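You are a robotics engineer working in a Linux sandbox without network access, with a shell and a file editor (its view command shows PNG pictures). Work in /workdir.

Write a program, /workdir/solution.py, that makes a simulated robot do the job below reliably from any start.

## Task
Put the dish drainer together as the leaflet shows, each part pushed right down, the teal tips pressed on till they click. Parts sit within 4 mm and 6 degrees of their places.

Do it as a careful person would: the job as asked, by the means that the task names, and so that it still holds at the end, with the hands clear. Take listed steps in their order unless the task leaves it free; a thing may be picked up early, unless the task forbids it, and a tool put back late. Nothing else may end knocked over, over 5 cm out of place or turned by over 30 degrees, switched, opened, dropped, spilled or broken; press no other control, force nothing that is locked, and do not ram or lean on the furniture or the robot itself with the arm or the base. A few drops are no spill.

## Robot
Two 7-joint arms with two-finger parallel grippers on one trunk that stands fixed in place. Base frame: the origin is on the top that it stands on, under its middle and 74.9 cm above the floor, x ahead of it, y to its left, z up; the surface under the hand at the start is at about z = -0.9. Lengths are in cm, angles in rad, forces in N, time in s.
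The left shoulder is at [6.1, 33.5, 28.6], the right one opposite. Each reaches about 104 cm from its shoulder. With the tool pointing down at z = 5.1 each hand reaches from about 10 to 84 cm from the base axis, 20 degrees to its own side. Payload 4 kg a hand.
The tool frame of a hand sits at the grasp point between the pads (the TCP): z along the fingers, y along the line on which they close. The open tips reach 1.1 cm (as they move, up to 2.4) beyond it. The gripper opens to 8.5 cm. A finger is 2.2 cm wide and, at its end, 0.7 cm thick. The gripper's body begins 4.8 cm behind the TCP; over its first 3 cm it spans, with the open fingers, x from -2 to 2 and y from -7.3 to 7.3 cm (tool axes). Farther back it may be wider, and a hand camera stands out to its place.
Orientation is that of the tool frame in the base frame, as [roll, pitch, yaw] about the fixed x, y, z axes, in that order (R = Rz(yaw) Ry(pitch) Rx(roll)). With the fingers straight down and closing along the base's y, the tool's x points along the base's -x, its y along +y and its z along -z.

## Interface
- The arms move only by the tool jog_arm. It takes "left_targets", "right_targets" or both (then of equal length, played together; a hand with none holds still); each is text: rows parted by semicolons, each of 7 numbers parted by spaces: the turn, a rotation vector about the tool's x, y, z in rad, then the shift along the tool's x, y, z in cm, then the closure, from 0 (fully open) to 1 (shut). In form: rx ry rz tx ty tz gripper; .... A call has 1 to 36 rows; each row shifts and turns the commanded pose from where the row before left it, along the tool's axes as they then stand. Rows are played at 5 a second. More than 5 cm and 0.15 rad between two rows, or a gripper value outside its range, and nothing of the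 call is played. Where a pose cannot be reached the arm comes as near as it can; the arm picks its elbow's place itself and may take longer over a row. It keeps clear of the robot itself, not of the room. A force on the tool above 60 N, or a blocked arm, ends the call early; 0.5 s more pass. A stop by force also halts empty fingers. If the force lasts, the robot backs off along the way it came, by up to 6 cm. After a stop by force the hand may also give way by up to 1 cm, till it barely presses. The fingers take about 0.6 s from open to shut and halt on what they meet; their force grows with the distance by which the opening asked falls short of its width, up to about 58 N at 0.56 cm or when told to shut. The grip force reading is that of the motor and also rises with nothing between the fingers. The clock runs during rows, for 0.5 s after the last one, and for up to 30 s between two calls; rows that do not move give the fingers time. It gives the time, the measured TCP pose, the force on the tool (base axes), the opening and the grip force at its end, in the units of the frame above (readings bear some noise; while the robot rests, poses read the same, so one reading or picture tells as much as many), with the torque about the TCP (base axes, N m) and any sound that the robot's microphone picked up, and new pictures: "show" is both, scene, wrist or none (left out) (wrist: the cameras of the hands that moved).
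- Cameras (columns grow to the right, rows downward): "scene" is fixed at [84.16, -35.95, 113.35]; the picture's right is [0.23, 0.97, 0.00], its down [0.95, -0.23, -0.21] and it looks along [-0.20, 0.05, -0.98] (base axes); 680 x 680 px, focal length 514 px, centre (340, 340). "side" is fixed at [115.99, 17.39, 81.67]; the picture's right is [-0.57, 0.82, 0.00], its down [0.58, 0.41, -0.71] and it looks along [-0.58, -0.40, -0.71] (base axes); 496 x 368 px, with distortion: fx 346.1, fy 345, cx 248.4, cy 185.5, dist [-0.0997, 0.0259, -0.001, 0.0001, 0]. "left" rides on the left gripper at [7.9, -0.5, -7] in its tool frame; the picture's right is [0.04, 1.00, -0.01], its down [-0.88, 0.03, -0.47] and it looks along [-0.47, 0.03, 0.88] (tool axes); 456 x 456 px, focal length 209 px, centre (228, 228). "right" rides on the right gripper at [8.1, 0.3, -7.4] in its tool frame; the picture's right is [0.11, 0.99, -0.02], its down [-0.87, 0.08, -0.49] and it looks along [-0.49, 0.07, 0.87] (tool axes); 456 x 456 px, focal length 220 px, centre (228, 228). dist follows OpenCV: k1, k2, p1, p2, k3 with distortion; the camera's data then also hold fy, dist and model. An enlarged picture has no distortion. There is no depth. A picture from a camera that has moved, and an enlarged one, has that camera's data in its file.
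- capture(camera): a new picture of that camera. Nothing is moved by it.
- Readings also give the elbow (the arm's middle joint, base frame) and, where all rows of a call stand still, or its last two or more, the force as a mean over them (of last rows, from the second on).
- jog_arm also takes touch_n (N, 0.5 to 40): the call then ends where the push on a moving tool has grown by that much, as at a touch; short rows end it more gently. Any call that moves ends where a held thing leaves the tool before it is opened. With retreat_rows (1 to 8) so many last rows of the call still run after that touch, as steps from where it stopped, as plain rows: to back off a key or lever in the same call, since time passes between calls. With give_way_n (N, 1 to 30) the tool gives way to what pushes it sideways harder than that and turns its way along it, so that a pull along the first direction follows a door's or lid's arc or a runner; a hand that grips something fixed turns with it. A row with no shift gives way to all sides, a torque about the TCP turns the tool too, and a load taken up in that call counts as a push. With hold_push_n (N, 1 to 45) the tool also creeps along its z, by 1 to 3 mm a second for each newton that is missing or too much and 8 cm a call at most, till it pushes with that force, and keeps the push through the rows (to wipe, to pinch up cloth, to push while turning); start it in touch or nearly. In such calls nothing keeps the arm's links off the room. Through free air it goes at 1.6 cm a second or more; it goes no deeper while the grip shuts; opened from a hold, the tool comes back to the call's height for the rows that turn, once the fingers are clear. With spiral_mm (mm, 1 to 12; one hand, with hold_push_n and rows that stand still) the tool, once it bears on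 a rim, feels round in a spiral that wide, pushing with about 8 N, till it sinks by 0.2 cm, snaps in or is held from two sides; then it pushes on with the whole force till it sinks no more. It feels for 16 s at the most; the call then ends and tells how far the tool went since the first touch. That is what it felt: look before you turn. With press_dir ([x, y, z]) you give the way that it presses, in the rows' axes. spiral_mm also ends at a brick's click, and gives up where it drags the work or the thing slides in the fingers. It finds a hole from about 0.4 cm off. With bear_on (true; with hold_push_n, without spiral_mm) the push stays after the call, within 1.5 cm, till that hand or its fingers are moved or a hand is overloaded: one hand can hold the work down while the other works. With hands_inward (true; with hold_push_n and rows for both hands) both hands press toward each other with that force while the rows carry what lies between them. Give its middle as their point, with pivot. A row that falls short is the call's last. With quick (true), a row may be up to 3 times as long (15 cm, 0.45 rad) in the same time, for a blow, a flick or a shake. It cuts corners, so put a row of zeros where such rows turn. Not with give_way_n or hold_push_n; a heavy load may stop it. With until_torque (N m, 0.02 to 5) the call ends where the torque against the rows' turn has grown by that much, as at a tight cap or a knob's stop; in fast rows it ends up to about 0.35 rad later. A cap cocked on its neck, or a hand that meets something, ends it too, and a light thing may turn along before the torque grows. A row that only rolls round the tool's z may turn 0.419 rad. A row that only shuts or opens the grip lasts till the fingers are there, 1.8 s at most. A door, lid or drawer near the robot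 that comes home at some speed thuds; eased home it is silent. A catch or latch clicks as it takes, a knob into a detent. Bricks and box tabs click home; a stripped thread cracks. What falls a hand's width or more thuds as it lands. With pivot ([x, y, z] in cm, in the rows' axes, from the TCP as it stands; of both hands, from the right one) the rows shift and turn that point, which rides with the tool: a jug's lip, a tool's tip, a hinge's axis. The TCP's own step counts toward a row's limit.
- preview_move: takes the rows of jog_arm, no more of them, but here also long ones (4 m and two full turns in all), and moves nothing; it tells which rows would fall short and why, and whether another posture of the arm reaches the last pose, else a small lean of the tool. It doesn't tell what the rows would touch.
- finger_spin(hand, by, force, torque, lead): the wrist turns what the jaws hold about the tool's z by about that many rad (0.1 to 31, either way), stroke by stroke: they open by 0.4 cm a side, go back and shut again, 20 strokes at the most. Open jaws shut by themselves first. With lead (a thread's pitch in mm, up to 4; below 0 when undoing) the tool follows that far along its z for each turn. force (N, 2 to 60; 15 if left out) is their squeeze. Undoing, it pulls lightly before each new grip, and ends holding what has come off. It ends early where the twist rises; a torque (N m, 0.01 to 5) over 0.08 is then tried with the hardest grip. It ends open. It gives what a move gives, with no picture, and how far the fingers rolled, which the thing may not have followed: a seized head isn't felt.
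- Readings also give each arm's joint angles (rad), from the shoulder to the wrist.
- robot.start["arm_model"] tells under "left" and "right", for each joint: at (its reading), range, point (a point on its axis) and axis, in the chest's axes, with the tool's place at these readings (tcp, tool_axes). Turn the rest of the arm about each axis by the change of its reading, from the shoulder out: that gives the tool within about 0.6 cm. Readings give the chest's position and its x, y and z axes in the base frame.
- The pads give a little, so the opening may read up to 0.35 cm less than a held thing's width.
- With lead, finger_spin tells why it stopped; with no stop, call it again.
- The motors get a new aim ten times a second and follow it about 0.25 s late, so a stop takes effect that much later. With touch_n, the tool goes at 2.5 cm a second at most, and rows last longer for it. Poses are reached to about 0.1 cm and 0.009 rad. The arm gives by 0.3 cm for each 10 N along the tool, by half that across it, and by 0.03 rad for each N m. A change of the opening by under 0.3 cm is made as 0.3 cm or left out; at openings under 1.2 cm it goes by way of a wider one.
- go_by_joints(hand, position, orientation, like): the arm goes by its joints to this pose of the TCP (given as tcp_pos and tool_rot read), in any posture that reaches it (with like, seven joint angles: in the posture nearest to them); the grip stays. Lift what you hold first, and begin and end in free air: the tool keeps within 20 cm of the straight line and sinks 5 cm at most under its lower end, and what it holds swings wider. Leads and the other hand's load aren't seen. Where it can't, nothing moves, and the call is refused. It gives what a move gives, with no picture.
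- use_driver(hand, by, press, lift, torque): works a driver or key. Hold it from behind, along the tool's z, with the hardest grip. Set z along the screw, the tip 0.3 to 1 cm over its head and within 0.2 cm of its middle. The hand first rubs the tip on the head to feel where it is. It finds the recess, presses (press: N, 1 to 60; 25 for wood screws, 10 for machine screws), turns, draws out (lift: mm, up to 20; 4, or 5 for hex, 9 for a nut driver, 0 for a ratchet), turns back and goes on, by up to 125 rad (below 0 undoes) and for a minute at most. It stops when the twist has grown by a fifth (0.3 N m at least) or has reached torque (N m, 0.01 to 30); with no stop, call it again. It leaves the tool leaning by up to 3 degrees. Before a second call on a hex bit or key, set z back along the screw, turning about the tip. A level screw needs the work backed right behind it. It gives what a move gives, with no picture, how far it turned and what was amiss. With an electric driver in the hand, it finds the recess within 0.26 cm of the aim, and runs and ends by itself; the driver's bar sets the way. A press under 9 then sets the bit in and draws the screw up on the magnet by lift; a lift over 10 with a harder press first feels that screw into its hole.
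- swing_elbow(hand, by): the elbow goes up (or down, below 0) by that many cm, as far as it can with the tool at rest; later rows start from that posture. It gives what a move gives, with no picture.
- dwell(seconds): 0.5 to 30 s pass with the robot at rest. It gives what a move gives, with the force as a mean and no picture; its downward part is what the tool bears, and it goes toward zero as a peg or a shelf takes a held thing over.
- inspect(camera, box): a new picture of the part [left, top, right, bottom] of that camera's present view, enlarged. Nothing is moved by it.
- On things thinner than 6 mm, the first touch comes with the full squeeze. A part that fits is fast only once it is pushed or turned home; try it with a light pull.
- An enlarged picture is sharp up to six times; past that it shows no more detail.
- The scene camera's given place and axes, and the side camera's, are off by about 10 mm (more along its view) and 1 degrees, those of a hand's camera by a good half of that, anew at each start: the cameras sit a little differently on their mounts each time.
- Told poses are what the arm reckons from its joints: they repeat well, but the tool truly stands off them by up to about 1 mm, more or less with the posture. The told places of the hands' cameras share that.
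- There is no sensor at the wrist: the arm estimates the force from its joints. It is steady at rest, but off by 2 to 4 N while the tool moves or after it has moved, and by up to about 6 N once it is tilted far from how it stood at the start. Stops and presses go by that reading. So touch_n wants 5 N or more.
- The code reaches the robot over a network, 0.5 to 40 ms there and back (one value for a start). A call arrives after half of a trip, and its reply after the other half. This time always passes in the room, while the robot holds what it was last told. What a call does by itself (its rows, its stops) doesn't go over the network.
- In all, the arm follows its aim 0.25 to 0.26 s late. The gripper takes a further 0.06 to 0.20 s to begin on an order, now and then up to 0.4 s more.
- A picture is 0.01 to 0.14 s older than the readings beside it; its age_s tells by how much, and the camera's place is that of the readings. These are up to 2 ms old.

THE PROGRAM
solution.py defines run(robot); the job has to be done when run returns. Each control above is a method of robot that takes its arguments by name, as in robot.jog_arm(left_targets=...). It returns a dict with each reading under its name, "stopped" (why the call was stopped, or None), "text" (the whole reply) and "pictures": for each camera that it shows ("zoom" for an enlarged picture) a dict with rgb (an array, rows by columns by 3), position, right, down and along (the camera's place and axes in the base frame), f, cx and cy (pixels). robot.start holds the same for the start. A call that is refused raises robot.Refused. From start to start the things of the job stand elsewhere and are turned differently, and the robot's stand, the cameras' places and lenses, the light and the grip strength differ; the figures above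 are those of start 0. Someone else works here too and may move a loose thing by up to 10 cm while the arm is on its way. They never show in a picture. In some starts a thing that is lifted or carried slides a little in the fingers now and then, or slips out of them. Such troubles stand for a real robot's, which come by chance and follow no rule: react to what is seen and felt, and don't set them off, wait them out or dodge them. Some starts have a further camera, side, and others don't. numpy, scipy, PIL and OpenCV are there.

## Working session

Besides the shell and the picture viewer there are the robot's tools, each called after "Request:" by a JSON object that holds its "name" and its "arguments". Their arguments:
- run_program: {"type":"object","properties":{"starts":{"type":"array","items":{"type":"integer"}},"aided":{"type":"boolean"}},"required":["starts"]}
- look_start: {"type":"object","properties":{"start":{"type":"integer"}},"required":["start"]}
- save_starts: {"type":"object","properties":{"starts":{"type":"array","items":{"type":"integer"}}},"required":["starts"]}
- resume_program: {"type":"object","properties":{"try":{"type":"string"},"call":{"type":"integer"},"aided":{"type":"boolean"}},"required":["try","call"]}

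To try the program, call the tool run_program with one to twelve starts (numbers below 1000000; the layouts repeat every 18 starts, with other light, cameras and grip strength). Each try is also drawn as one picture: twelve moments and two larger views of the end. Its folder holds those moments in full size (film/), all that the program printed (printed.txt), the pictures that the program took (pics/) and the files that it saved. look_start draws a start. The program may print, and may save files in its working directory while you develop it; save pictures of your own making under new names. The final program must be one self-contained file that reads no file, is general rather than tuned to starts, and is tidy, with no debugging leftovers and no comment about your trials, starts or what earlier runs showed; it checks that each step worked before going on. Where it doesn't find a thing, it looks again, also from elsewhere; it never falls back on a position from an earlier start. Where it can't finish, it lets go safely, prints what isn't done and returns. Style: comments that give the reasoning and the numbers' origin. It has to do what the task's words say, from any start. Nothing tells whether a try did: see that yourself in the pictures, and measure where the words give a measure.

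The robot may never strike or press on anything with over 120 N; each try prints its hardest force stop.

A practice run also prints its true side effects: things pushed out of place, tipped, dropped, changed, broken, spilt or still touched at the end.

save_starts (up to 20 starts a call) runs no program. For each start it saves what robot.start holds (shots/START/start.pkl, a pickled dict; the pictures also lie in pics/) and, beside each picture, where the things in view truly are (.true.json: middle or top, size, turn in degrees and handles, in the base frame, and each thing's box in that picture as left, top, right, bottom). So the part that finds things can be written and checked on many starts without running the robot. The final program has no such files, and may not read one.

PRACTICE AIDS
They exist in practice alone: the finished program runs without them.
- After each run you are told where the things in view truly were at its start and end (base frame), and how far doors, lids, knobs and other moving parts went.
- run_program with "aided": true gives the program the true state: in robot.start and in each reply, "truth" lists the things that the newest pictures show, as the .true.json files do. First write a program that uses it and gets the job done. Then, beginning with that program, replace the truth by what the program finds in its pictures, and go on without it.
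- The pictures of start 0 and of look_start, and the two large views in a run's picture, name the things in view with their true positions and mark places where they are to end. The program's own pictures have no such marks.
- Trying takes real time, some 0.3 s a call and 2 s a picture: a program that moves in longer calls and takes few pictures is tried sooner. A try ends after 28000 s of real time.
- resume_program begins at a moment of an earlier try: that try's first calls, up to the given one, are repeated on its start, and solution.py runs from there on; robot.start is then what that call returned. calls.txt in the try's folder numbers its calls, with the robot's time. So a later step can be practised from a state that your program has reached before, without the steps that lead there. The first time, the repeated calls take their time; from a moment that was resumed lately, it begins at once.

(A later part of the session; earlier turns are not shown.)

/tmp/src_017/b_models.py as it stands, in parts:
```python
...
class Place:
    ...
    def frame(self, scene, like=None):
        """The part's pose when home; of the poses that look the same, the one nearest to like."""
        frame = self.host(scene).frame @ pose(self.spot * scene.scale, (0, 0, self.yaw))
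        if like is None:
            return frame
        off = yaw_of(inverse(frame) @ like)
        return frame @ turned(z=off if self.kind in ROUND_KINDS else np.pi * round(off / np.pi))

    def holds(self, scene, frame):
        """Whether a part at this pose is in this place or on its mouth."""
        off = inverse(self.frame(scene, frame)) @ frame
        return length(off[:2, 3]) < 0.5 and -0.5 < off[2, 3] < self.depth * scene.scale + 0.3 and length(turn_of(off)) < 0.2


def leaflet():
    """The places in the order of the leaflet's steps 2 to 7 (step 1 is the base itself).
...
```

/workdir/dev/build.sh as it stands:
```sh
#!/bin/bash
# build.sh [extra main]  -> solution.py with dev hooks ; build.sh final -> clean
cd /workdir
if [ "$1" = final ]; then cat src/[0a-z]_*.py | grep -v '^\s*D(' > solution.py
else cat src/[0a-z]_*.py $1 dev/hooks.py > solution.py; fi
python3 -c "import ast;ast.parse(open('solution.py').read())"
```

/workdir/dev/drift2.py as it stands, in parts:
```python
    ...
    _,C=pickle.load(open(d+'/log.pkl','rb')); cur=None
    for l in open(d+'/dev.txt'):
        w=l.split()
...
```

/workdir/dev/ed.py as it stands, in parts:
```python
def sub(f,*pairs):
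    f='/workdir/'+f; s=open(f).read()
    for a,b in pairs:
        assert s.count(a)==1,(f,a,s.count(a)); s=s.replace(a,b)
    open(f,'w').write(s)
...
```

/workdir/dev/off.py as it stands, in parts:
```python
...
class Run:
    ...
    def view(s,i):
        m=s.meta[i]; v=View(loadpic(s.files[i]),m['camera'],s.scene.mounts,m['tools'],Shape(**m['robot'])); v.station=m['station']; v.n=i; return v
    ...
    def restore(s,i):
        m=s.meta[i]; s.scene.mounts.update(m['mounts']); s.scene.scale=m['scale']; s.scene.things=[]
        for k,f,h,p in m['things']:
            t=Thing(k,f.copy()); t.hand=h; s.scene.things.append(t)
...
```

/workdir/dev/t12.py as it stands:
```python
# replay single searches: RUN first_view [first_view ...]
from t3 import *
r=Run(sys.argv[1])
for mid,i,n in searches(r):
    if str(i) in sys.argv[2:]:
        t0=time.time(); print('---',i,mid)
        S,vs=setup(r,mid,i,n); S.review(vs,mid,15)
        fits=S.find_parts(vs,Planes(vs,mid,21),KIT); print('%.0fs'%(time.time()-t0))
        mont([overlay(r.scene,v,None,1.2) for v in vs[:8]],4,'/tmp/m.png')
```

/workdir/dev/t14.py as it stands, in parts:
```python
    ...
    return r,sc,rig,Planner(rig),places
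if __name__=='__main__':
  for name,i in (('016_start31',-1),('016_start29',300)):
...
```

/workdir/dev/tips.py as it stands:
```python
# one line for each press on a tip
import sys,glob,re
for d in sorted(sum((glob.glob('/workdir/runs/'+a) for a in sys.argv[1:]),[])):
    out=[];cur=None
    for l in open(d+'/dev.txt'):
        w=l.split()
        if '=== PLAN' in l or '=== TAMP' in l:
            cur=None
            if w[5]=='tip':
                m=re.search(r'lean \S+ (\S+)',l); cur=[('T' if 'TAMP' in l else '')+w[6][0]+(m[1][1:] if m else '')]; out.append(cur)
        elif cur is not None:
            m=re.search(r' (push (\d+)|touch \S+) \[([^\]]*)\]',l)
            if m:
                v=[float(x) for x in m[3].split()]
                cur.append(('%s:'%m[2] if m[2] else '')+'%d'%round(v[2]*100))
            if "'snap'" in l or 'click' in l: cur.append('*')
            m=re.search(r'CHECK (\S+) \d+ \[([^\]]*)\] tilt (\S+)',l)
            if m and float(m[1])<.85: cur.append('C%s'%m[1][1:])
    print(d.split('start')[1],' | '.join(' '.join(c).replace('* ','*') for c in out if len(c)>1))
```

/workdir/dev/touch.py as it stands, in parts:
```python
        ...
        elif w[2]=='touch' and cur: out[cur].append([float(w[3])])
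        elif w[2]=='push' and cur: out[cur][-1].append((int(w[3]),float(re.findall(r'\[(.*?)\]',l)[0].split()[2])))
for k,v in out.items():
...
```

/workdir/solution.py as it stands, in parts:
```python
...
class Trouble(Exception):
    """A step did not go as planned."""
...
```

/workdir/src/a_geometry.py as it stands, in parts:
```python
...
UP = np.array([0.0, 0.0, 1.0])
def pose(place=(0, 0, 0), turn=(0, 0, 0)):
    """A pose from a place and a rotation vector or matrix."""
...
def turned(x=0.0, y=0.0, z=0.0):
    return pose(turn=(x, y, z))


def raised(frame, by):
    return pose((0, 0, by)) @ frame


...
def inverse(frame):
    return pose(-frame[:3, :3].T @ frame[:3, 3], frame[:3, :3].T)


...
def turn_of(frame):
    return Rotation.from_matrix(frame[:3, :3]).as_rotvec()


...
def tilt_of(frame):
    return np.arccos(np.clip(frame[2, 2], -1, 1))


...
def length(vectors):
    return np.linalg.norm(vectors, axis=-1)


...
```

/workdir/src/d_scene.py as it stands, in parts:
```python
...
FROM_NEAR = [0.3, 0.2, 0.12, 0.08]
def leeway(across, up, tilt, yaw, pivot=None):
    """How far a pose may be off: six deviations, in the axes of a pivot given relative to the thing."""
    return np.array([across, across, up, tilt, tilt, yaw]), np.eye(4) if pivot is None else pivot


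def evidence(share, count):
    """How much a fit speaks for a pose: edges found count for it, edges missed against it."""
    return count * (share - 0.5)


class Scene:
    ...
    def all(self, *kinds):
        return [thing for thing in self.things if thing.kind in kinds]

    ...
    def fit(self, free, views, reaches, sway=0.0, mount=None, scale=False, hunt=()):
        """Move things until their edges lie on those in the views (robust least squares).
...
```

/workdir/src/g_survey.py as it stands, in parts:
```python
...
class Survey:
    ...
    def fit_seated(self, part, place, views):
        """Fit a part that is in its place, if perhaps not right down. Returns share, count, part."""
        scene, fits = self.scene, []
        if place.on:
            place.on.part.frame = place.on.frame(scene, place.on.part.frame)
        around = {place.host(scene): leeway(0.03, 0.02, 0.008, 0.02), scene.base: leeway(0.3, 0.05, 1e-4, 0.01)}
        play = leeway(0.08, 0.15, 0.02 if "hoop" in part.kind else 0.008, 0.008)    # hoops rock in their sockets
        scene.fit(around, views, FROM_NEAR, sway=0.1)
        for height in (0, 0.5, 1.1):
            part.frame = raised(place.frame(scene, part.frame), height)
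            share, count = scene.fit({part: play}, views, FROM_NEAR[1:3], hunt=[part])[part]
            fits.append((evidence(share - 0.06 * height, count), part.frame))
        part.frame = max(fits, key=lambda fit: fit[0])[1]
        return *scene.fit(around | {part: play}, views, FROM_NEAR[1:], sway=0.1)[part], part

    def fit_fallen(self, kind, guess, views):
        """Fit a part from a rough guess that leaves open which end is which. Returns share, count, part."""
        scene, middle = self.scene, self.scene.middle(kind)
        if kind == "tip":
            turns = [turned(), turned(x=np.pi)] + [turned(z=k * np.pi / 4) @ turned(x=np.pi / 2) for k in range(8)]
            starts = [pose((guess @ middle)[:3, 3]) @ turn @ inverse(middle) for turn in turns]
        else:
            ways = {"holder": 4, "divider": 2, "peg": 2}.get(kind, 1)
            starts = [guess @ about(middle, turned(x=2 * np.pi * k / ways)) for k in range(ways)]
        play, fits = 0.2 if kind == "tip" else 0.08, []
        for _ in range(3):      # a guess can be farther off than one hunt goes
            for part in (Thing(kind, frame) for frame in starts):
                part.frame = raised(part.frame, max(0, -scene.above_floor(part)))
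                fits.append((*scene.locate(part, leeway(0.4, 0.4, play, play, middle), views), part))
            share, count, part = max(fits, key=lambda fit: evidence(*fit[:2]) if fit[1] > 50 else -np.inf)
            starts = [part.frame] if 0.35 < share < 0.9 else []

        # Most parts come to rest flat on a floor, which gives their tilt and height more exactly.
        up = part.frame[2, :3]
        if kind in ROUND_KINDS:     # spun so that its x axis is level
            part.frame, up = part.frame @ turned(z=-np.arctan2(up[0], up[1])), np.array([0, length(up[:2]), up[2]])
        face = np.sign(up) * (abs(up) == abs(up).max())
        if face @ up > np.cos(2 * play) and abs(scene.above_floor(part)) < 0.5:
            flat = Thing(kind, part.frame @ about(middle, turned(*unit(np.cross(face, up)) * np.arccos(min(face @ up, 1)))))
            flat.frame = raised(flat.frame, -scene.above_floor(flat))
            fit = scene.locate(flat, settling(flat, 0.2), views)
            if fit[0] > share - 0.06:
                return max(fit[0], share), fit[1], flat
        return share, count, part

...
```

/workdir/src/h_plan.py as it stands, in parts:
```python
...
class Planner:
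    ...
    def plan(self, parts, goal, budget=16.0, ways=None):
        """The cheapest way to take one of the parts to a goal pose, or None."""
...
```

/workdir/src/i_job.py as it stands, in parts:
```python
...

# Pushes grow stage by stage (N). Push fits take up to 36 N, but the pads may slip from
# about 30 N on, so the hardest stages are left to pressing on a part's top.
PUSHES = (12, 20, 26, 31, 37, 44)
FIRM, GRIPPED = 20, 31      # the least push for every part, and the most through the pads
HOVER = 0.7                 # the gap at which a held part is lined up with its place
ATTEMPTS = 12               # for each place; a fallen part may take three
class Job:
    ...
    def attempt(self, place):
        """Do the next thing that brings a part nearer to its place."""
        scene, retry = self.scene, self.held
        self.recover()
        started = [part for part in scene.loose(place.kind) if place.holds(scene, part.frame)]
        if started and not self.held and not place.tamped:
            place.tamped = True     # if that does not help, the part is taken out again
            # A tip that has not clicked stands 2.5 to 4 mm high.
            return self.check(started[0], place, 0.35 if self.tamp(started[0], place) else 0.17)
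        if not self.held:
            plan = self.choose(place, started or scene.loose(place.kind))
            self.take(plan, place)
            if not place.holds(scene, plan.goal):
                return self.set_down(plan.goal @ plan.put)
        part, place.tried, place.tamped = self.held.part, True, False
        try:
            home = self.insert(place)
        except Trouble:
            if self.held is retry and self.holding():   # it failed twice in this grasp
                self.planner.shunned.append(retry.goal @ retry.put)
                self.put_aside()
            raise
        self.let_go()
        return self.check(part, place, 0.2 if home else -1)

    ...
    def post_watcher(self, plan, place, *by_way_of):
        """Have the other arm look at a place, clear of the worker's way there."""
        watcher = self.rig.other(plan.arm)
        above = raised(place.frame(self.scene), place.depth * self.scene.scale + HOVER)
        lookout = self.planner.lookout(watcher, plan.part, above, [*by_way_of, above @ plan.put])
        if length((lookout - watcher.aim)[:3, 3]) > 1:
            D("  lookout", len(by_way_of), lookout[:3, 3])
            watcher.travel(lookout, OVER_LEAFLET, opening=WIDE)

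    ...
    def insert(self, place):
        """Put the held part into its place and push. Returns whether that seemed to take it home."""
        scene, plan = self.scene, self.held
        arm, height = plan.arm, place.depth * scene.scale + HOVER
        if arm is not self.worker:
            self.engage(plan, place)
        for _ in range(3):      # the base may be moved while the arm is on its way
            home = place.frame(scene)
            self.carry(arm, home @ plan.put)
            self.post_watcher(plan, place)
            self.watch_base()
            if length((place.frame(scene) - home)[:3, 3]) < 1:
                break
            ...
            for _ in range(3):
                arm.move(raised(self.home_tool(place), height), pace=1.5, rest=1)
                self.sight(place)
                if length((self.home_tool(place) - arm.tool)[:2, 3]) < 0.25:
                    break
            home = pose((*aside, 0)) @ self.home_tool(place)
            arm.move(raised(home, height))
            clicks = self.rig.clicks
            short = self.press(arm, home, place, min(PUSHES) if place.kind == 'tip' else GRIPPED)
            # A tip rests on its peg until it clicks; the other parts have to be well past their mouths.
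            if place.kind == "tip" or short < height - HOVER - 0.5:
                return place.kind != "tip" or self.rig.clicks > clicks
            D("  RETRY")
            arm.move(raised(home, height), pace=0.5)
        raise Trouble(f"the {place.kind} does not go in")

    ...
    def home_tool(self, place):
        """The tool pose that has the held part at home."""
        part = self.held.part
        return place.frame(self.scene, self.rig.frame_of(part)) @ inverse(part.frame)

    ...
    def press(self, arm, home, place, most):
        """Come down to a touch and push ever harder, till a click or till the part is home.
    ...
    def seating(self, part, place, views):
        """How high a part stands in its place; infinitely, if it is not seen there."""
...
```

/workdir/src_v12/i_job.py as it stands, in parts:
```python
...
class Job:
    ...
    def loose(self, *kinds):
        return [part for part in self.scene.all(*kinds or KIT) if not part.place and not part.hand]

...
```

View /tmp/m.png

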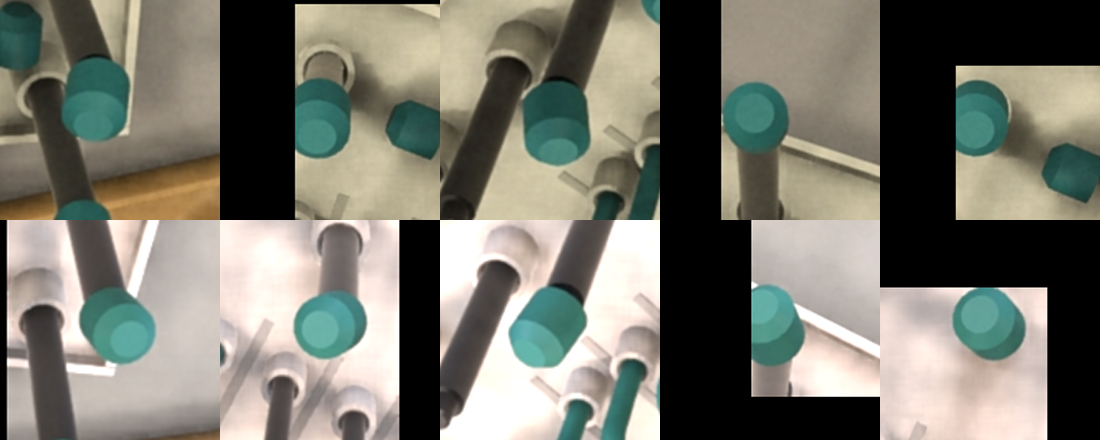

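```bash
cd /workdir/dev && python3 - <<'E'
from ed import *
sub('src/g_survey.py',
('''        if kind == "tip":
            turns = [turned(), turned(x=np.pi)] + [turned(z=k * np.pi / 4) @ turned(x=np.pi / 2) for k in range(8)]
''','''        if kind == "tip":       # it can rest on either end, on its side, or on its bevel
            turns = [turned(), turned(x=np.pi)] + [turned(z=k * np.pi / 4) @ turned(x=tilt)
                                                   for k in range(8) for tilt in (np.pi / 2, 2.45)]
'''),
('''        for height in (0, 0.5, 1.1):
            part.frame = raised(place.frame(scene, part.frame), height)
            share, count = scene.fit({part: play}, views, FROM_NEAR[1:3], hunt=[part])[part]
            fits.append((evidence(share - 0.06 * height, count), part.frame))
        part.frame = max(fits, key=lambda fit: fit[0])[1]
''','''        for height in (0, 0.5, 1.1):
            # Hoops rock in their sockets, and a tip that has not clicked may sit askew.
            tilt = 0.02 if "hoop" in part.kind else 0.12 if part.kind == "tip" and height else 0.008
            part.frame, play = raised(place.frame(scene, part.frame), height), leeway(0.08, 0.15, tilt, 0.008)
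            share, count = scene.fit({part: play}, views, FROM_NEAR[1:3], hunt=[part])[part]
            fits.append((evidence(share - 0.06 * height, count), part.frame, play))
        _, part.frame, play = max(fits, key=lambda fit: fit[0])
'''),
('''        play = leeway(0.08, 0.15, 0.02 if "hoop" in part.kind else 0.008, 0.008)    # hoops rock in their sockets
''',''))
E
cat > t11.py <<'E'
# replay the seating checks of tips
from off import *
import off,re
LOG=[]; off.D=lambda *a:LOG.append(a)
class FJ: pass
def checks(r):
    idx=None; seen={}
    for l in open(r.d+'/dev.txt'):
        w=l.split()
        if len(w)>4 and w[2]=='===': idx=int(w[4])
        if len(w)>3 and w[2]=='CHECK':
            c=int(w[1][1:]); seen.setdefault(c,[]).append((idx,l))
    for c,ls in seen.items():
        last=[i for i,m in enumerate(r.meta) if m['call']==c][0]
        if len(ls)==1: yield ls[0][0],[last-1,last],ls[0][1]
def setup(r,idx,ix):
    r.restore(ix[0]); sc=r.scene; P=leaflet()
    for p in P[:max(idx+1,sum(m[3] for m in r.meta[ix[0]]['things']))]:
        p.part=min(sc.all(p.kind),key=lambda t:length((t.frame-p.frame(sc))[:3,3])); p.part.place=p
        if p is not P[idx]: p.part.frame=p.frame(sc,p.part.frame)
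    j=FJ(); j.scene=sc; j.survey=Survey(j); return j,P[idx],[r.view(i) for i in ix]
if __name__=='__main__':
  for name in sys.argv[1:]:
    r=Run(name); out=[]
    for idx,ix,l in checks(r):
        if idx<12: continue
        j,p,vs=setup(r,idx,ix); h=Job.seating(j,p.part,p,vs)
        out.append('%s%+.2f>%s%+.2f/%.2f%s'%(l.split()[3][1:],float(re.findall(r'\[(.*?)\]',l)[0].split()[2]),LOG[-1][0][-3:],LOG[-1][2][2],tilt_of(p.part.frame),'X'*int(h==np.inf)))
    print(name,'  '.join(out).replace('0.','.'))
E
python3 t11.py 018_start19 018_start35 020_start35 018_start23 016_start24 016_start29 018_start33 018_start28;  python3 t12.py 018_start28 338 | grep -v "tip 0\.[0-4]" | cut -c1-130
```

```text
018_start19 .56+.28>.99+.38/.33X  .62+.52>.99+.50/.31X  .58+.40>.00+.40/.36X  .94+.10>.94+.10/.09  .62+.26>.96+.44/.31X  .49+.48>.00+.48/.32X  .21+.10>.26+.10/.34X  .95-.01>.95-.01/.01  .87+.44>.87+.44/.05  .93+.45>.93+.45/.05  .94-.13>.94-.13/.00
018_start35 .30+.79>.30+.80/.07X  .00-.03>.00-.03/.06  .68+.39>.00+.39/.29X  .49+.47>.00+.47/.29X  .18+.11>.16+.49/.14X  .17+.12>.26-.22/.02X
020_start35 .95+.80>.27+1.28/.05X  .97+.87>.82-.31/.02  .95-.15>.30+.75/.01X  .96+.79>.19+.19/.02X  .99+.85>.58+.69/.15  .99-.09>.45+.12/.02X  .99+.81>.33+.53/.18X  .00+.89>.45+.70/.05X  .99-.09>.35+.42/.01X  .97+.81>.28+.83/.22X  .97+.82>.33+1.20/.22X  .98-.13>.75+1.44/.02X
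018_start23 .96+.27>.95+.27/.00  .98+.34>.98+.34/.00  .97-.14>.97-.14/.01  .96+.28>.96+.29/.01  .96+.34>.96+.34/.01  .97-.05>.97-.05/.00  .88+.30>.88+.29/.01  .97+.38>.97+.38/.01  .97-.13>.97-.14/.00  .97+.25>.97+.26/.02  .97+.33>.97+.33/.02  .97-.12>.97-.12/.01
016_start24 .99+.32>.99+.35/.07  .93+.28>.93+.29/.07  .98-.07>.98-.05/.03  .99+.37>.99+.35/.02  .98+.35>.98+.36/.02  .00-.06>.00-.05/.00  .75+.39>.00+.38/.20  .80+.38>.00+.38/.21X  .00-.12>.00-.11/.00  .98+.36>.98+.33/.07  .00+.36>.00+.37/.08  .00-.11>.00-.10/.01
016_start29 .26+.03>.24-.28/.02X  .31+1.25>.89-.08/.06  .69-.10>.69-.09/.02  .72-.10>.72-.10/.02  .66-.09>.66-.11/.01  .95+.26>.95+.26/.00  .94+.33>.94+.33/.00  .95-.01>.95-.00/.04
018_start33 .98+.33>.98+.33/.00  .97+.42>.97+.42/.00  .98-.10>.98-.10/.01  .00-.07>.00-.08/.02  .90+.33>.95+.31/.16  .99+.35>.99+.35/.09  .98-.09>.97-.09/.01  .97-.10>.97-.09/.01
018_start28 .99-.06>.99-.06/.01  .99-.10>.99-.10/.00  .92+.01>.92+.01/.03
--- 338 [63.298 17.268  0.   ]
   guesses tip [0.98 0.96 0.96 0.87]
   fallen tip 0.99 216 [63.697 27.495  0.939] up [-0.     0.741 -0.672] overlap 0.00 gap 0.02
  FOUND tip 0.99 216 [64.013 26.883  1.564] up [-0.     0.741 -0.672]
   fallen tip 0.68 53 [50.172  8.551  2.585] up [-0.     0.993  0.122] overlap 0.33 gap 0.70
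   fallen tip 0.54 56 [50.172  6.481  2.7  ] up [-0.     0.988  0.153] overlap 0.33 gap 0.80
19s
```

```bash
cd /workdir/dev && python3 - <<'E'
from ed import *
sub('src/b_models.py',
('''    def holds(self, scene, frame):
        """Whether a part at this pose is in this place or on its mouth."""
        off = inverse(self.frame(scene, frame)) @ frame
        return length(off[:2, 3]) < 0.5 and -0.5 < off[2, 3] < self.depth * scene.scale + 0.3 and length(turn_of(off)) < 0.2
''','''    def holds(self, scene, frame, askew=0.2):
        """Whether a part at this pose is in this place or on its mouth."""
        off = inverse(self.frame(scene, frame)) @ frame
        return (length(off[:2, 3]) < 0.5 and -0.5 < off[2, 3] < self.depth * scene.scale + 0.3
                and length(turn_of(off)) < askew)
'''))
sub('src/i_job.py',
('''# Pushes grow stage by stage (N). Push fits take up to 36 N, but the pads may slip from
# about 30 N on, so the hardest stages are left to pressing on a part's top.
PUSHES = (12, 20, 26, 31, 37, 44)
FIRM, GRIPPED = 20, 31      # the least push for every part, and the most through the pads
''','''# Pushes grow stage by stage (N). Push fits take up to 36 N, but the pads may slip from 18 to
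# 30 N on, so the hardest stages are left to pressing on a part's top. A tip is so short that
# slipping pads would cock it: it is only set on its peg, and always clicked home from above.
PUSHES = (12, 20, 26, 31, 37, 44)
LIGHT_PUSH, FIRM, GRIPPED = 12, 20, 31  # to set a tip on; the least for other parts; the most through the pads
'''),
('''        started = [part for part in scene.loose(place.kind) if place.holds(scene, part.frame)]
        if started and not self.held and not place.tamped:
''','''        started = [part for part in scene.loose(place.kind) if place.holds(scene, part.frame, askew=0.7)]
        if started and place.holds(scene, started[0].frame) and not self.held and not place.tamped:
'''),
('''            short = self.press(arm, home, place, min(PUSHES) if place.kind == 'tip' else GRIPPED)
            # A tip rests on its peg until it clicks; the other parts have to be well past their mouths.
            if place.kind == "tip" or short < height - HOVER - 0.5:
                return place.kind != "tip" or self.rig.clicks > clicks
''','''            short = self.press(arm, home, place, LIGHT_PUSH if is_tip else GRIPPED)
            # A tip rests on its peg until it clicks; the other parts have to be well past their mouths.
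            if short < height - HOVER + (0.2 if is_tip else -0.5):
                return not is_tip or self.rig.clicks > clicks
'''),
('''        arm, height = plan.arm, place.depth * scene.scale + HOVER
''','''        arm, height, is_tip = plan.arm, place.depth * scene.scale + HOVER, place.kind == "tip"
'''),
('''        above = raised(place.frame(self.scene), place.depth * self.scene.scale + HOVER)
        lookout = self.planner.lookout(watcher, plan.part, above, [*by_way_of, above @ plan.put])
''','''        home, up = place.frame(self.scene), pose((place.depth * self.scene.scale + HOVER) * UP)
        tool = self.home_tool(place) if self.held else home @ plan.put
        lookout = self.planner.lookout(watcher, plan.part, up @ home, [*by_way_of, up @ tool])
'''))
E
cd ..; W=170 bash dev/ev.sh 018_start25 700 960 | grep -v -e confirm | head -40;  grep -B4 "not seen in the hand" runs/018_start25/dev.txt | cut -c1-150; W=150 bash dev/ev.sh 018_start21 | grep -B3 -A4 "missed"
```

```text
 713.1 #590 gripped 1.59 of 1.60 [1.7, -1.2, .6] [-.08 .04 -.01]
 725.5 #603 touch .75 [.14 -.00 .75] [-.6, .0, 1.6]
 731.7 #607 > jog_arm {'hold_push_n': 31, 'press_dir': [.04, -.00, .99]} {'heard': 'snap'}
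 738.2 #616 === PLAN 13 tip right cost .8 at [50.4 5.76 -.11] lean .00 .00 open 3.2 [. . 1.84]
 738.2 #616 lookout 1 [28.0 -7.15 32.]
 754.0 #626 gripped 1.59 of 1.60 [.5, -.9, .9] [-.03 -.01 .02]
 766.4 #639 touch .80 [.11 .04 .79] [1.6, -.1, 3.6]
 772.4 #643 > jog_arm {'hold_push_n': 31, 'press_dir': [.01, -.01, .99]} {'heard': 'snap'}
 778.9 #652 === PLAN 14 tip left cost .7 at [57.3 2.67 -.11] lean .00 .00 open 3.2 [. . 1.84]
 792.1 #655 lookout 1 [34.3 -45.1 32.]
 808.4 #665 gripped 1.59 of 1.60 [.7, -.3, -1.2] [.07 .08 -.06]
 814.5 #672 TROUBLE the tip is not seen in the hand
 825.1 #680 SPOT left [42. 27.8 -.56] .09
 838.7 #684 set down -.60
 844.7 #689 TROUBLE the tip is not seen in the hand
 859.0 #714 SEARCH [41.9, 27.8] 305 20
 859.0 #714 === PLAN 14 tip left cost .9 at [61.8 4.09 -.11] lean .00 .02 open 3.2 [. . 1.84]
 865.1 #716 lookout 1 [24.0 -52.8 32.]
 882.0 #725 gripped 1.59 of 1.60 [3.2, -1.3, -1.4] [-.05 -.04 -.01]
 894.4 #738 touch .67 [.06 -.07 .66] [-.7, -1.4, -2.0]
 897.4 #740 > jog_arm {'hold_push_n': 20, 'press_dir': [.01, .00, .99]} {'heard': 'snap'}
 903.3 #749 === PLAN 15 tip left cost .7 at [41.9 27.8 -.82] lean .00 .00 open 3.2 [. . 2.14]
 918.3 #757 gripped 1.55 of 1.60 [-1.4, .0, -2.4] [.04 .02 .08]
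 932.3 #770 touch .78 [.12 -.09 .78] [.0, -.3, -2.9]
 938.3 #774 > jog_arm {'hold_push_n': 26, 'press_dir': [.03, .01, .99]} {'heard': 'snap'}
 799.6 #658 pre-grasp 1.0 80 [-0.008  0.033  0.   ] [-0. -0.  0.]
 804.0 #662 pre-grasp 0.93 84 [-0.001 -0.    -0.   ] [ 0. -0.  0.]
 808.4 #665 gripped 1.59 of 1.60 [0.7, -0.3, -1.2] [ 0.073  0.082 -0.062]
 814.5 #672   sight 2 1.26 peg 0.99/148 base 0.82/576 tip 0.45/29 [-0.29 -0.03  0.21] [ 0.004  0.119 -0.   ]
 814.5 #672 TROUBLE the tip is not seen in the hand
--
 825.1 #680   SPOT left [42.    27.877 -0.56 ] 0.09
 837.5 #683    > jog_arm {'touch_n': 9.0} stopped in row 15 (left hand): touch; the  {}
 838.7 #684    > jog_arm {'touch_n': 9.0} stopped in row 4 (left hand): touch; the c {}
 838.7 #684   set down -0.6070605849949944
 844.7 #689 TROUBLE the tip is not seen in the hand
 658.1 #565 === PLAN 13 tip left cost 1.2 at [59.8 34.9 .40] lean .16 .16 open 3.2 [. . 2.14]
 658.1 #565 lookout 1 [47.3 -28.2 32.]
 674.9 #575 gripped .0 of 1.63 [.6, -.9, .9] [.03 -.04 .00]
 677.4 #577 TROUBLE the fingers missed the tip
 698.8 #605 SEARCH [59.8, 34.9] 261 20
 698.8 #605 gone? tip .0 272 [59.9 35.0 .40]
 698.8 #605 === PLAN 13 tip left cost 1.2 at [62.7 33.8 .39] lean .16 .16 open 3.2 [. . 2.14]
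 705.0 #606 lookout 1 [47.3 -28.2 32.]
```

```bash
cd /workdir && sed -n '1,94p;183,210p' src/a_geometry.py; cat src/c_views.py; cd dev && python3 resume.py 018_start35:546 018_start19:578
```

```text
import collections
import functools
import itertools

import cv2
import numpy as np
from scipy import ndimage
from scipy.spatial.transform import Rotation

# --------------------------------------------------------------------------
# Geometry. Lengths are in cm, angles in rad; a pose is a 4 x 4 matrix.
# --------------------------------------------------------------------------

UP = np.array([0.0, 0.0, 1.0])


def pose(place=(0, 0, 0), turn=(0, 0, 0)):
    """A pose from a place and a rotation vector or matrix."""
    out = np.eye(4)
    turn = np.asarray(turn, float)
    out[:3, :3] = turn if turn.ndim == 2 else cv2.Rodrigues(turn)[0]
    out[:3, 3] = place
    return out


def turned(x=0.0, y=0.0, z=0.0):
    return pose(turn=(x, y, z))


def raised(frame, by):
    return pose((0, 0, by)) @ frame


def about(pivot, move):
    """A move that is given in the axes of a pivot pose."""
    return pivot @ move @ inverse(pivot)


def inverse(frame):
    return pose(-frame[:3, :3].T @ frame[:3, 3], frame[:3, :3].T)


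def apply(frame, points):
    return np.asarray(points, float) @ frame[:3, :3].T + frame[:3, 3]


def turn_of(frame):
    return Rotation.from_matrix(frame[:3, :3]).as_rotvec()


def yaw_of(frame):
    return np.arctan2(frame[1, 0], frame[0, 0])


def tilt_of(frame):
    return np.arccos(np.clip(frame[2, 2], -1, 1))


def wrap(angle):
    return (angle + np.pi) % (2 * np.pi) - np.pi


def length(vectors):
    return np.linalg.norm(vectors, axis=-1)


def unit(vectors):
    return vectors / np.maximum(length(vectors), 1e-9)[..., None]


# How a solid looks. A HOLE is only a dark disc in the solid listed before it;
# a ROUGH solid hides and obstructs, but its edges are too inexact to be fitted.
LIGHT, WOOD, TEAL, BLACK, HOLE, ROUGH = range(6)
TYPICAL_RGB = np.array([(200, 195, 190), (170, 115, 70), (35, 95, 85), (40, 40, 40), (20, 20, 20), (40, 40, 40)])


def box(low, high, look):
    low, high = np.array(low, float), np.array(high, float)
    return (low + high) / 2, np.eye(3), abs(high - low) / 2, False, look


def rod(start, end, radius, look, half_width=None):
    """A cylinder between two points; with half_width, a bar that wide in x."""
    start, end = np.array(start, float), np.array(end, float)
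    z = unit(end - start)
    y = unit(np.cross(z, [1, 0, 0] if abs(z[0]) < 0.9 else [0, 1, 0]))
    half = np.array([half_width or radius, radius, length(end - start) / 2])
    return (start + end) / 2, np.array([np.cross(y, z), y, z]).T, half, half_width is None, look


class Shape:
    """A union of boxes and cylinders."""

    def __init__(self, centre, axes, half, is_round, look):
def _box_edges(eye, half, step, _):
    axis = np.eye(3)
    for k, s, t in itertools.product(range(3), (-1, 1), (-1, 1)):
        first, second = s * axis[(k + 1) % 3], t * axis[(k + 2) % 3]
        for face, other in ((first, second), (second, first)):
            if eye @ face > half @ abs(face):
                yield (first + second) * half + _spread(half[k], step) * axis[k], axis[k], other, face


def _rod_edges(eye, half, step, rim_only):
    radius, count = half[0], max(8, int(2 * np.pi * half[0] / step))
    angle = np.arange(count) * 2 * np.pi / count
    radial = np.c_[np.cos(angle), np.sin(angle), np.zeros(count)]
    for cap in (UP,) if rim_only else (UP, -UP):
        if eye @ cap > half[2]:
            yield radial * radius + cap * half[2], np.cross(UP, radial), radial, cap
        elif not rim_only:
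            front = radial[radial @ eye > radius]
            yield front * radius + cap * half[2], np.cross(UP, front), cap, front
    if length(eye[:2]) > radius and not rim_only:
        for side in (-1, 1):
            a = np.arctan2(eye[1], eye[0]) + side * np.arccos(radius / length(eye[:2]))
            out = np.array([np.cos(a), np.sin(a), 0])
            yield out * radius + _spread(half[2], step) * UP, UP, out, out


# --------------------------------------------------------------------------
# Pictures, and fitting a shape to the edges in them.
# --------------------------------------------------------------------------

class View:
    """A picture with its camera.

    mounts maps each camera to the correction of its told pose. All views share it, so a
    better calibration also improves the pictures taken before.
    """

    def __init__(self, picture, camera, mounts, tools, robot):
        self.rgb = cv2.GaussianBlur(np.asarray(picture["rgb"], np.float32), (0, 0), 0.8)
        self.grain = np.median(abs(self.rgb[:, 3:] - self.rgb[:, :-3]))     # most of a picture is plain
        axes = np.array([picture["right"], picture["down"], picture["along"]], float).T
        self.told = pose(picture["position"], Rotation.from_matrix(axes).as_matrix())
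        self.f, self.middle = picture["f"], np.array([picture["cx"], picture["cy"]], float)
        self.camera, self.mounts = camera, mounts
        self.tools, self.robot = tools, robot   # the tools' poses and the robot's shape at that time
        self.station = None     # pictures taken from one spot share it, and a small shift of their own
        self.shift = np.eye(4)

    @property
    def frame(self):
        return self.told @ self.mounts[self.camera] @ self.shift

    @property
    def eye(self):
        return self.frame[:3, 3]

    def project(self, points):
        """Array coordinates (column, row) of points; a pixel's middle is at +0.5."""
        local = apply(inverse(self.frame), points)
        return local[..., :2] / np.maximum(local[..., 2:], 1e-3) * self.f + self.middle - 0.5

    def rays(self, pixels):
        flat = (pixels + 0.5 - self.middle) / self.f
        return unit(np.c_[flat, np.ones(len(flat))] @ self.frame[:3, :3].T)

    def pixel_at(self, points):
        """What a pixel spans at these points, in cm."""
        return np.median(length(points - self.eye)) / self.f

    def holds(self, pixels, margin=0):
        return ((pixels >= margin) & (pixels <= np.array(self.rgb.shape[1::-1]) - 1 - margin)).all(-1)

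    def sample(self, pixels):
        """The colours at a 2-D array of pixels."""
        return cv2.remap(self.rgb, pixels.astype(np.float32), None, cv2.INTER_LINEAR, borderMode=cv2.BORDER_REPLICATE)

    def log_rgb(self):
        """Log colours, in which shade is only an offset; NaN where the robot is in the way."""
        rows, columns = self.rgb.shape[:2]
        grid = (np.indices((60, 60)).reshape(2, -1).T[:, ::-1] + 0.5) * [columns / 60, rows / 60]
        hidden = (self.robot.cast(self.eye, self.rays(grid))[0] >= 0).reshape(60, 60)
        hidden = cv2.resize(ndimage.binary_dilation(hidden).astype(np.uint8), (columns, rows))
        return np.where(hidden[..., None], np.float32("nan"), np.log(self.rgb + 10))


def _edge_mixes():
    """For each pair of looks, the mix of colours in which they differ most, and which way."""
    change = np.log(TYPICAL_RGB[None] / TYPICAL_RGB[:, None]) - [0, 1e-3, 0]
    mix = np.eye(3)[abs(change).argmax(-1)]
    # Teal in shade is darker than black in the light, so these two are told apart by hue.
    mix[TEAL, BLACK] = mix[BLACK, TEAL] = (-1, 1, 0)
    return mix, np.sign((mix * change).sum(-1))


EDGE_MIX, EDGE_SIGN = _edge_mixes()


class Edges:
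    """The edges of a placed shape that should show from an eye, and where a view does show them."""

    def __init__(self, shape, others, eye, step, view=None):
        solid, place, tangent, off_face, normal = shape.outline(eye, step)
        keep = (shape.look[solid] != ROUGH) & (view.holds(view.project(place), 5) if view else True)
        # The points of an edge that is seen nearly end on crowd together, so they are thinned out.
        spread = np.minimum(2 * length(np.cross(tangent, unit(place - eye))), 1)
        keep &= np.diff(np.floor(np.cumsum(spread) + 0.5), prepend=0) > 0
        solid, place, tangent, off_face, normal = (a[keep] for a in (solid, place, tangent, off_face, normal))
        out = unit(np.cross(tangent, place - eye))
        out *= np.sign((out * off_face).sum(1))[:, None]

        # A ray just inside an edge tells whether it is in sight, one just outside what lies behind it.
        scene = Shape.joined([shape, *others])
        inner, _ = scene.cast(eye, unit(place - 0.03 * out - eye))
        past = unit(place + 0.06 * out - eye)
        outer, depth = scene.cast(eye, past)
        look, behind = shape.look[solid], np.where(outer < 0, LIGHT, scene.look[outer])
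        seen = inner == solid - (look == HOLE)
        drop = place[:, 2] - (eye[2] + np.minimum(depth, 1e4) * past[:, 2])
        free = (depth > length(place - eye) - 0.1) & (behind != ROUGH)
        # Within one colour only the rim of an upward face shows, as the light comes from above.
        rim = (look == behind) & (normal[:, 2] > 0.99) & (drop > 0.02) & (look != BLACK)
        keep = seen & ((look == HOLE) | rim | (free & (look != behind) & (look != LIGHT)))

        self.mix, self.sign = EDGE_MIX[look[keep], behind[keep]], EDGE_SIGN[look[keep], behind[keep]]
        self.place, self.tangent, self.out = place[keep], tangent[keep], out[keep]
        self.view, self.rim = view, rim[keep]
        self.faint = np.where(self.rim, 0.04, 0.10)[:, None]    # the contrast that counts as half clear

    def __len__(self):
        return len(self.place)

    def slope(self, frame):
        """How far each edge moves outward per unit shift along, and turn about, a frame's axes."""
        return np.c_[self.out @ frame[:3, :3], np.cross(self.place - frame[:3, 3], self.out) @ frame[:3, :3]]

    def scan(self, reach):
        """Contrast across each edge, out to reach cm either way. Returns offsets and contrasts."""
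        view = self.view
        at = view.project(self.place)
        along = unit(view.project(self.place + 0.01 * self.tangent) - at)
        across = (view.project(self.place + 0.01 * self.out) - at) / 0.01
        across -= (across * along).sum(1)[:, None] * along
        pitch = 0.7 / np.median(length(across))  # cm for 0.7 px
        count = int(reach / pitch) + 4
        offsets = np.arange(-count, count + 1) * pitch
        line = at[:, None] + offsets[:, None] * across[:, None]
        profile = sum(view.sample(line + k * along[:, None]) for k in (-2, 0, 2)) / 3
        profile = np.einsum("npc,nc->np", profile, self.mix)
        rise = (profile[:, 4:] - profile[:, :-4]) * self.sign[:, None] - view.grain
        # Contrast relative to the brightness nearby, so that shade and sun count alike.
        level = ndimage.maximum_filter1d(abs(profile), 15, axis=1)[:, 2:-2] + 15
        return offsets[2:-2], rise / level * view.holds(line[:, 2:-2], 2)

    def measure(self, reach):
        """How far out each edge truly lies (cm), and how clear it is (0 to 1)."""
        offsets, contrast = self.scan(reach)
        left, here, right = contrast[:, :-2], contrast[:, 1:-1], contrast[:, 2:]
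        clear = np.where((here > left) & (here >= right) & (here > self.faint / 2), here / (abs(here) + self.faint), 0)
        best = (clear * np.exp(-(offsets[1:-1] / max(reach, offsets[-2])) ** 2)).argmax(1)
        left, here, right, clear = (a[np.arange(len(best)), best] for a in (left, here, right, clear))
        between = 0.5 * (right - left) / np.maximum(2 * here - left - right, 1e-6)
        return offsets[1 + best] + np.clip(between, -1, 1) * (offsets[1] - offsets[0]), clear
```

Request:
{"name": "resume_program", "arguments": {"try": "018_start19", "call": 578}}

```text
start 19: the program ran to its end; ended at 1066 s after 257 calls; force stops 0; side effects: none; picture: runs/021_start19/film.png
truly, at the start (base frame, cm): drainer base middle [49.9, -9.2, 0.7], turned 84.0 degrees; tall black hoop middle [54.6, -39.3, 4.9], turned -125.0 degrees; tall black hoop middle [65.3, -39.1, 4.9], turned 68.0 degrees; tall black hoop middle [56.3, -34.5, 4.9], turned 74.0 degrees; low teal hoop middle [68.8, -44.8, 3.1], turned -123.0 degrees; low teal hoop middle [57.5, -46.2, 3.1], turned -112.0 degrees; low teal hoop middle [65.9, -33.7, 3.1], turned -96.0 degrees; black peg middle [62.2, 26.1, 4.3], turned 38.0 degrees; black peg middle [59.1, 24.2, 4.3], turned 67.0 degrees; black peg middle [55.7, 21.4, 4.3], turned 22.0 degrees; black peg middle [51.6, 18.9, 4.3], turned -37.0 degrees; cutlery holder middle [48.4, 30.1, 3.9], turned -58.0 degrees; black divider middle [56.9, 34.9, 4.9], turned 124.0 degrees; teal tip middle [60.3, 30.9, 0.5], turned -141.0 degrees; teal tip middle [56.2, 27.2, 0.5], turned -85.0 degrees; teal tip middle [53.7, 25.2, 0.5], turned 19.0 degrees
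truly, at the end (base frame, cm): drainer base middle [49.7, -9.3, 0.7], turned 84.0 degrees; tall black hoop middle [45.4, -21.7, 5.8], turned -95.0 degrees; tall black hoop middle [45.7, -18.9, 5.8], turned 84.0 degrees; tall black hoop middle [46.0, -16.2, 5.8], turned 84.0 degrees; low teal hoop middle [46.8, -7.7, 4.0], turned -96.0 degrees; low teal hoop middle [46.5, -10.6, 4.0], turned -96.0 degrees; low teal hoop middle [46.3, -13.3, 4.1], turned -95.0 degrees; black peg middle [56.1, -10.9, 5.2], turned 4.0 degrees; black peg middle [56.7, -5.5, 5.2], turned 44.0 degrees; black peg middle [55.0, -21.8, 5.2], turned -13.0 degrees; black peg middle [55.6, -16.4, 5.2], turned -71.0 degrees; cutlery holder middle [47.7, 1.0, 4.8], turned -96.0 degrees; black divider middle [47.7, 1.0, 6.2], turned -96.0 degrees; teal tip middle [56.7, -5.5, 9.9], turned -72.0 degrees; teal tip middle [55.6, -16.4, 9.9], turned -14.0 degrees; teal tip middle [56.1, -10.8, 9.9], turned 88.0 degrees
The dish drainer is put together.
```

```bash
cd /workdir; python3 dev/tips.py '021*' | tr '|' '\n'; grep "CHECK.*tip" runs/021_start19/dev.txt | sed -E 's/(\.[0-9][0-9])[0-9]+/\1/g; s/  +/ /g; s/base.*//' | cut -c1-120 | head -12
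```

```text
19 r.16 72 12:66 
 Tr 78 12:72 20:46 20:46 26:36 *31:-8 
 l.16 70 12:63 
 Tr 75 12:54 20:34 26:27 *31:-13 
 l.00 75 12:65 
 Tr 64 12:49 20:36 26:26 *31:-17 
 l.00 51 12:49 
 Tr 42 12:34 *20:-10 C.76
 736.5 #35 CHECK 0.96 169 [-0.1 -0.07 0.76] tilt 0.06 tip 
 738.9 #40 CHECK 0.97 172 [-0.08 -0.10 0.85] tilt 0.05 tip 
 755.8 #55 CHECK 0.97 172 [-0.01 -0.02 -0.10] tilt 0.03 tip 
 803.3 #90 CHECK 0.95 159 [ 0.25 -0.01 0.83] tilt 0.04 tip 
 822.4 #99 CHECK 0.98 171 [ 0.08 -0.08 0.85] tilt 0.05 tip 
 837.7 #113 CHECK 0.97 172 [-0.06 -0.07 -0.07] tilt 0.00 tip 
 888.6 #149 CHECK 0.97 171 [-0.00 -0.01 0.80] tilt 0.03 tip 
 907.7 #158 CHECK 0.97 173 [-0.06 -0.06 0.81] tilt 0.03 tip 
 924.3 #172 CHECK 0.98 172 [-0.03 -0.01 -0.08] tilt 0.01 tip 
 974.8 #207 CHECK 0.98 172 [0.06 0.02 0.38] tilt 0.01 tip 
 994.4 #216 CHECK 0.98 174 [-0.02 -0.04 0.39] tilt 0.00 tip 
1007.1 #228 CHECK 0.98 174 [-0.03 -0.03 -0.09] tilt 0.02 tip 
```

```bash
cd /workdir && cat > src/0_about.py <<'E'
"""Put the dish drainer together as its leaflet shows: onto the base go three low hoops, three
tall hoops, the cutlery holder with its divider, four pegs, and a tip on each peg.

The sockets leave the parts less than a millimetre of play, and the cameras' told poses are off
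by several. So the program rests on one measuring tool, a model of the kit fitted to the edges
in enlarged pictures from the hand cameras:

  Survey    finds the base, calibrates both cameras on it, and finds the parts, upright or fallen.
  Planner   chooses the part, the arm and the grasp that suit both where a part is and where it goes.
  Job       has one arm work while the other watches. A held part and its place are measured in the
            same pictures; the part is pushed home, and counts only once it is seen to be there.

Whatever does not go as planned raises Trouble. The hands then lift clear, the table is searched
anew, and the work goes on from what is found.
"""

E
bash dev/build.sh final; python3 -m pyflakes solution.py 2>&1 | head; python3 - <<'E'
import ast
src=open('/workdir/solution.py').read(); t=ast.parse(src)
names=[n.id for n in ast.walk(t) if isinstance(n,ast.Name) and isinstance(n.ctx,ast.Load)]+[n.attr for n in ast.walk(t) if isinstance(n,ast.Attribute) and isinstance(n.ctx,ast.Load)]
for f in ast.walk(t):
    if isinstance(f,(ast.FunctionDef,ast.ClassDef)):
        if f.name not in names and not f.name.startswith('__'): print('unused def',f.name)
        if not ast.get_docstring(f) and (f.end_lineno-f.lineno>3) and f.name!='__init__': print('nodoc',f.name,f.end_lineno-f.lineno)
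    if isinstance(f,ast.FunctionDef):
        st={n.id for n in ast.walk(f) if isinstance(n,ast.Name) and isinstance(n.ctx,ast.Store)}|{a.arg for a in f.args.args}; ld={n.id for n in ast.walk(f) if isinstance(n,ast.Name) and isinstance(n.ctx,ast.Load)}
        if st-ld-{'_','self'}: print('unused in',f.name,st-ld-{'_','self'})
for n in t.body:
    if isinstance(n,ast.Assign):
        for x in ast.walk(n.targets[0]):
            if isinstance(x,ast.Name) and x.id not in names: print('unused const',x.id)
for n in ast.walk(t):
    if isinstance(n,ast.Attribute) and isinstance(n.ctx,ast.Store) and n.attr not in names: print('unused attr',n.attr)
L=src.split('\n'); print(len(L),[i+1 for i,l in enumerate(L) if len(l)>120])
E
cp /dev/stdin /dev/null <<< ""; bash dev/build.sh
```

```text
python3.13: No module named pyflakes
nodoc _box_edges 6
nodoc _rod_edges 14
nodoc _base 8
nodoc _hoop 4
nodoc _holder 4
nodoc Scene 198
nodoc Arm 228
nodoc Survey 297
nodoc Planner 125
nodoc Job 416
unused def run
nodoc run 7
unused in guesses {'score'}
nodoc call 7
nodoc park 4
unused in find_base {'score'}
unused in find_tray {'score'}
unused in relay {'scene'}
nodoc fill 11
nodoc verify_neighbours 9
unused in seating {'count'}
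nodoc advance 11
nodoc fit_from 4
nodoc cost 4
2298 [821, 890, 913, 1093, 1232, 1396, 1470, 1564, 1614, 1615, 1749, 1781, 1795, 1817, 2107, 2176]
```

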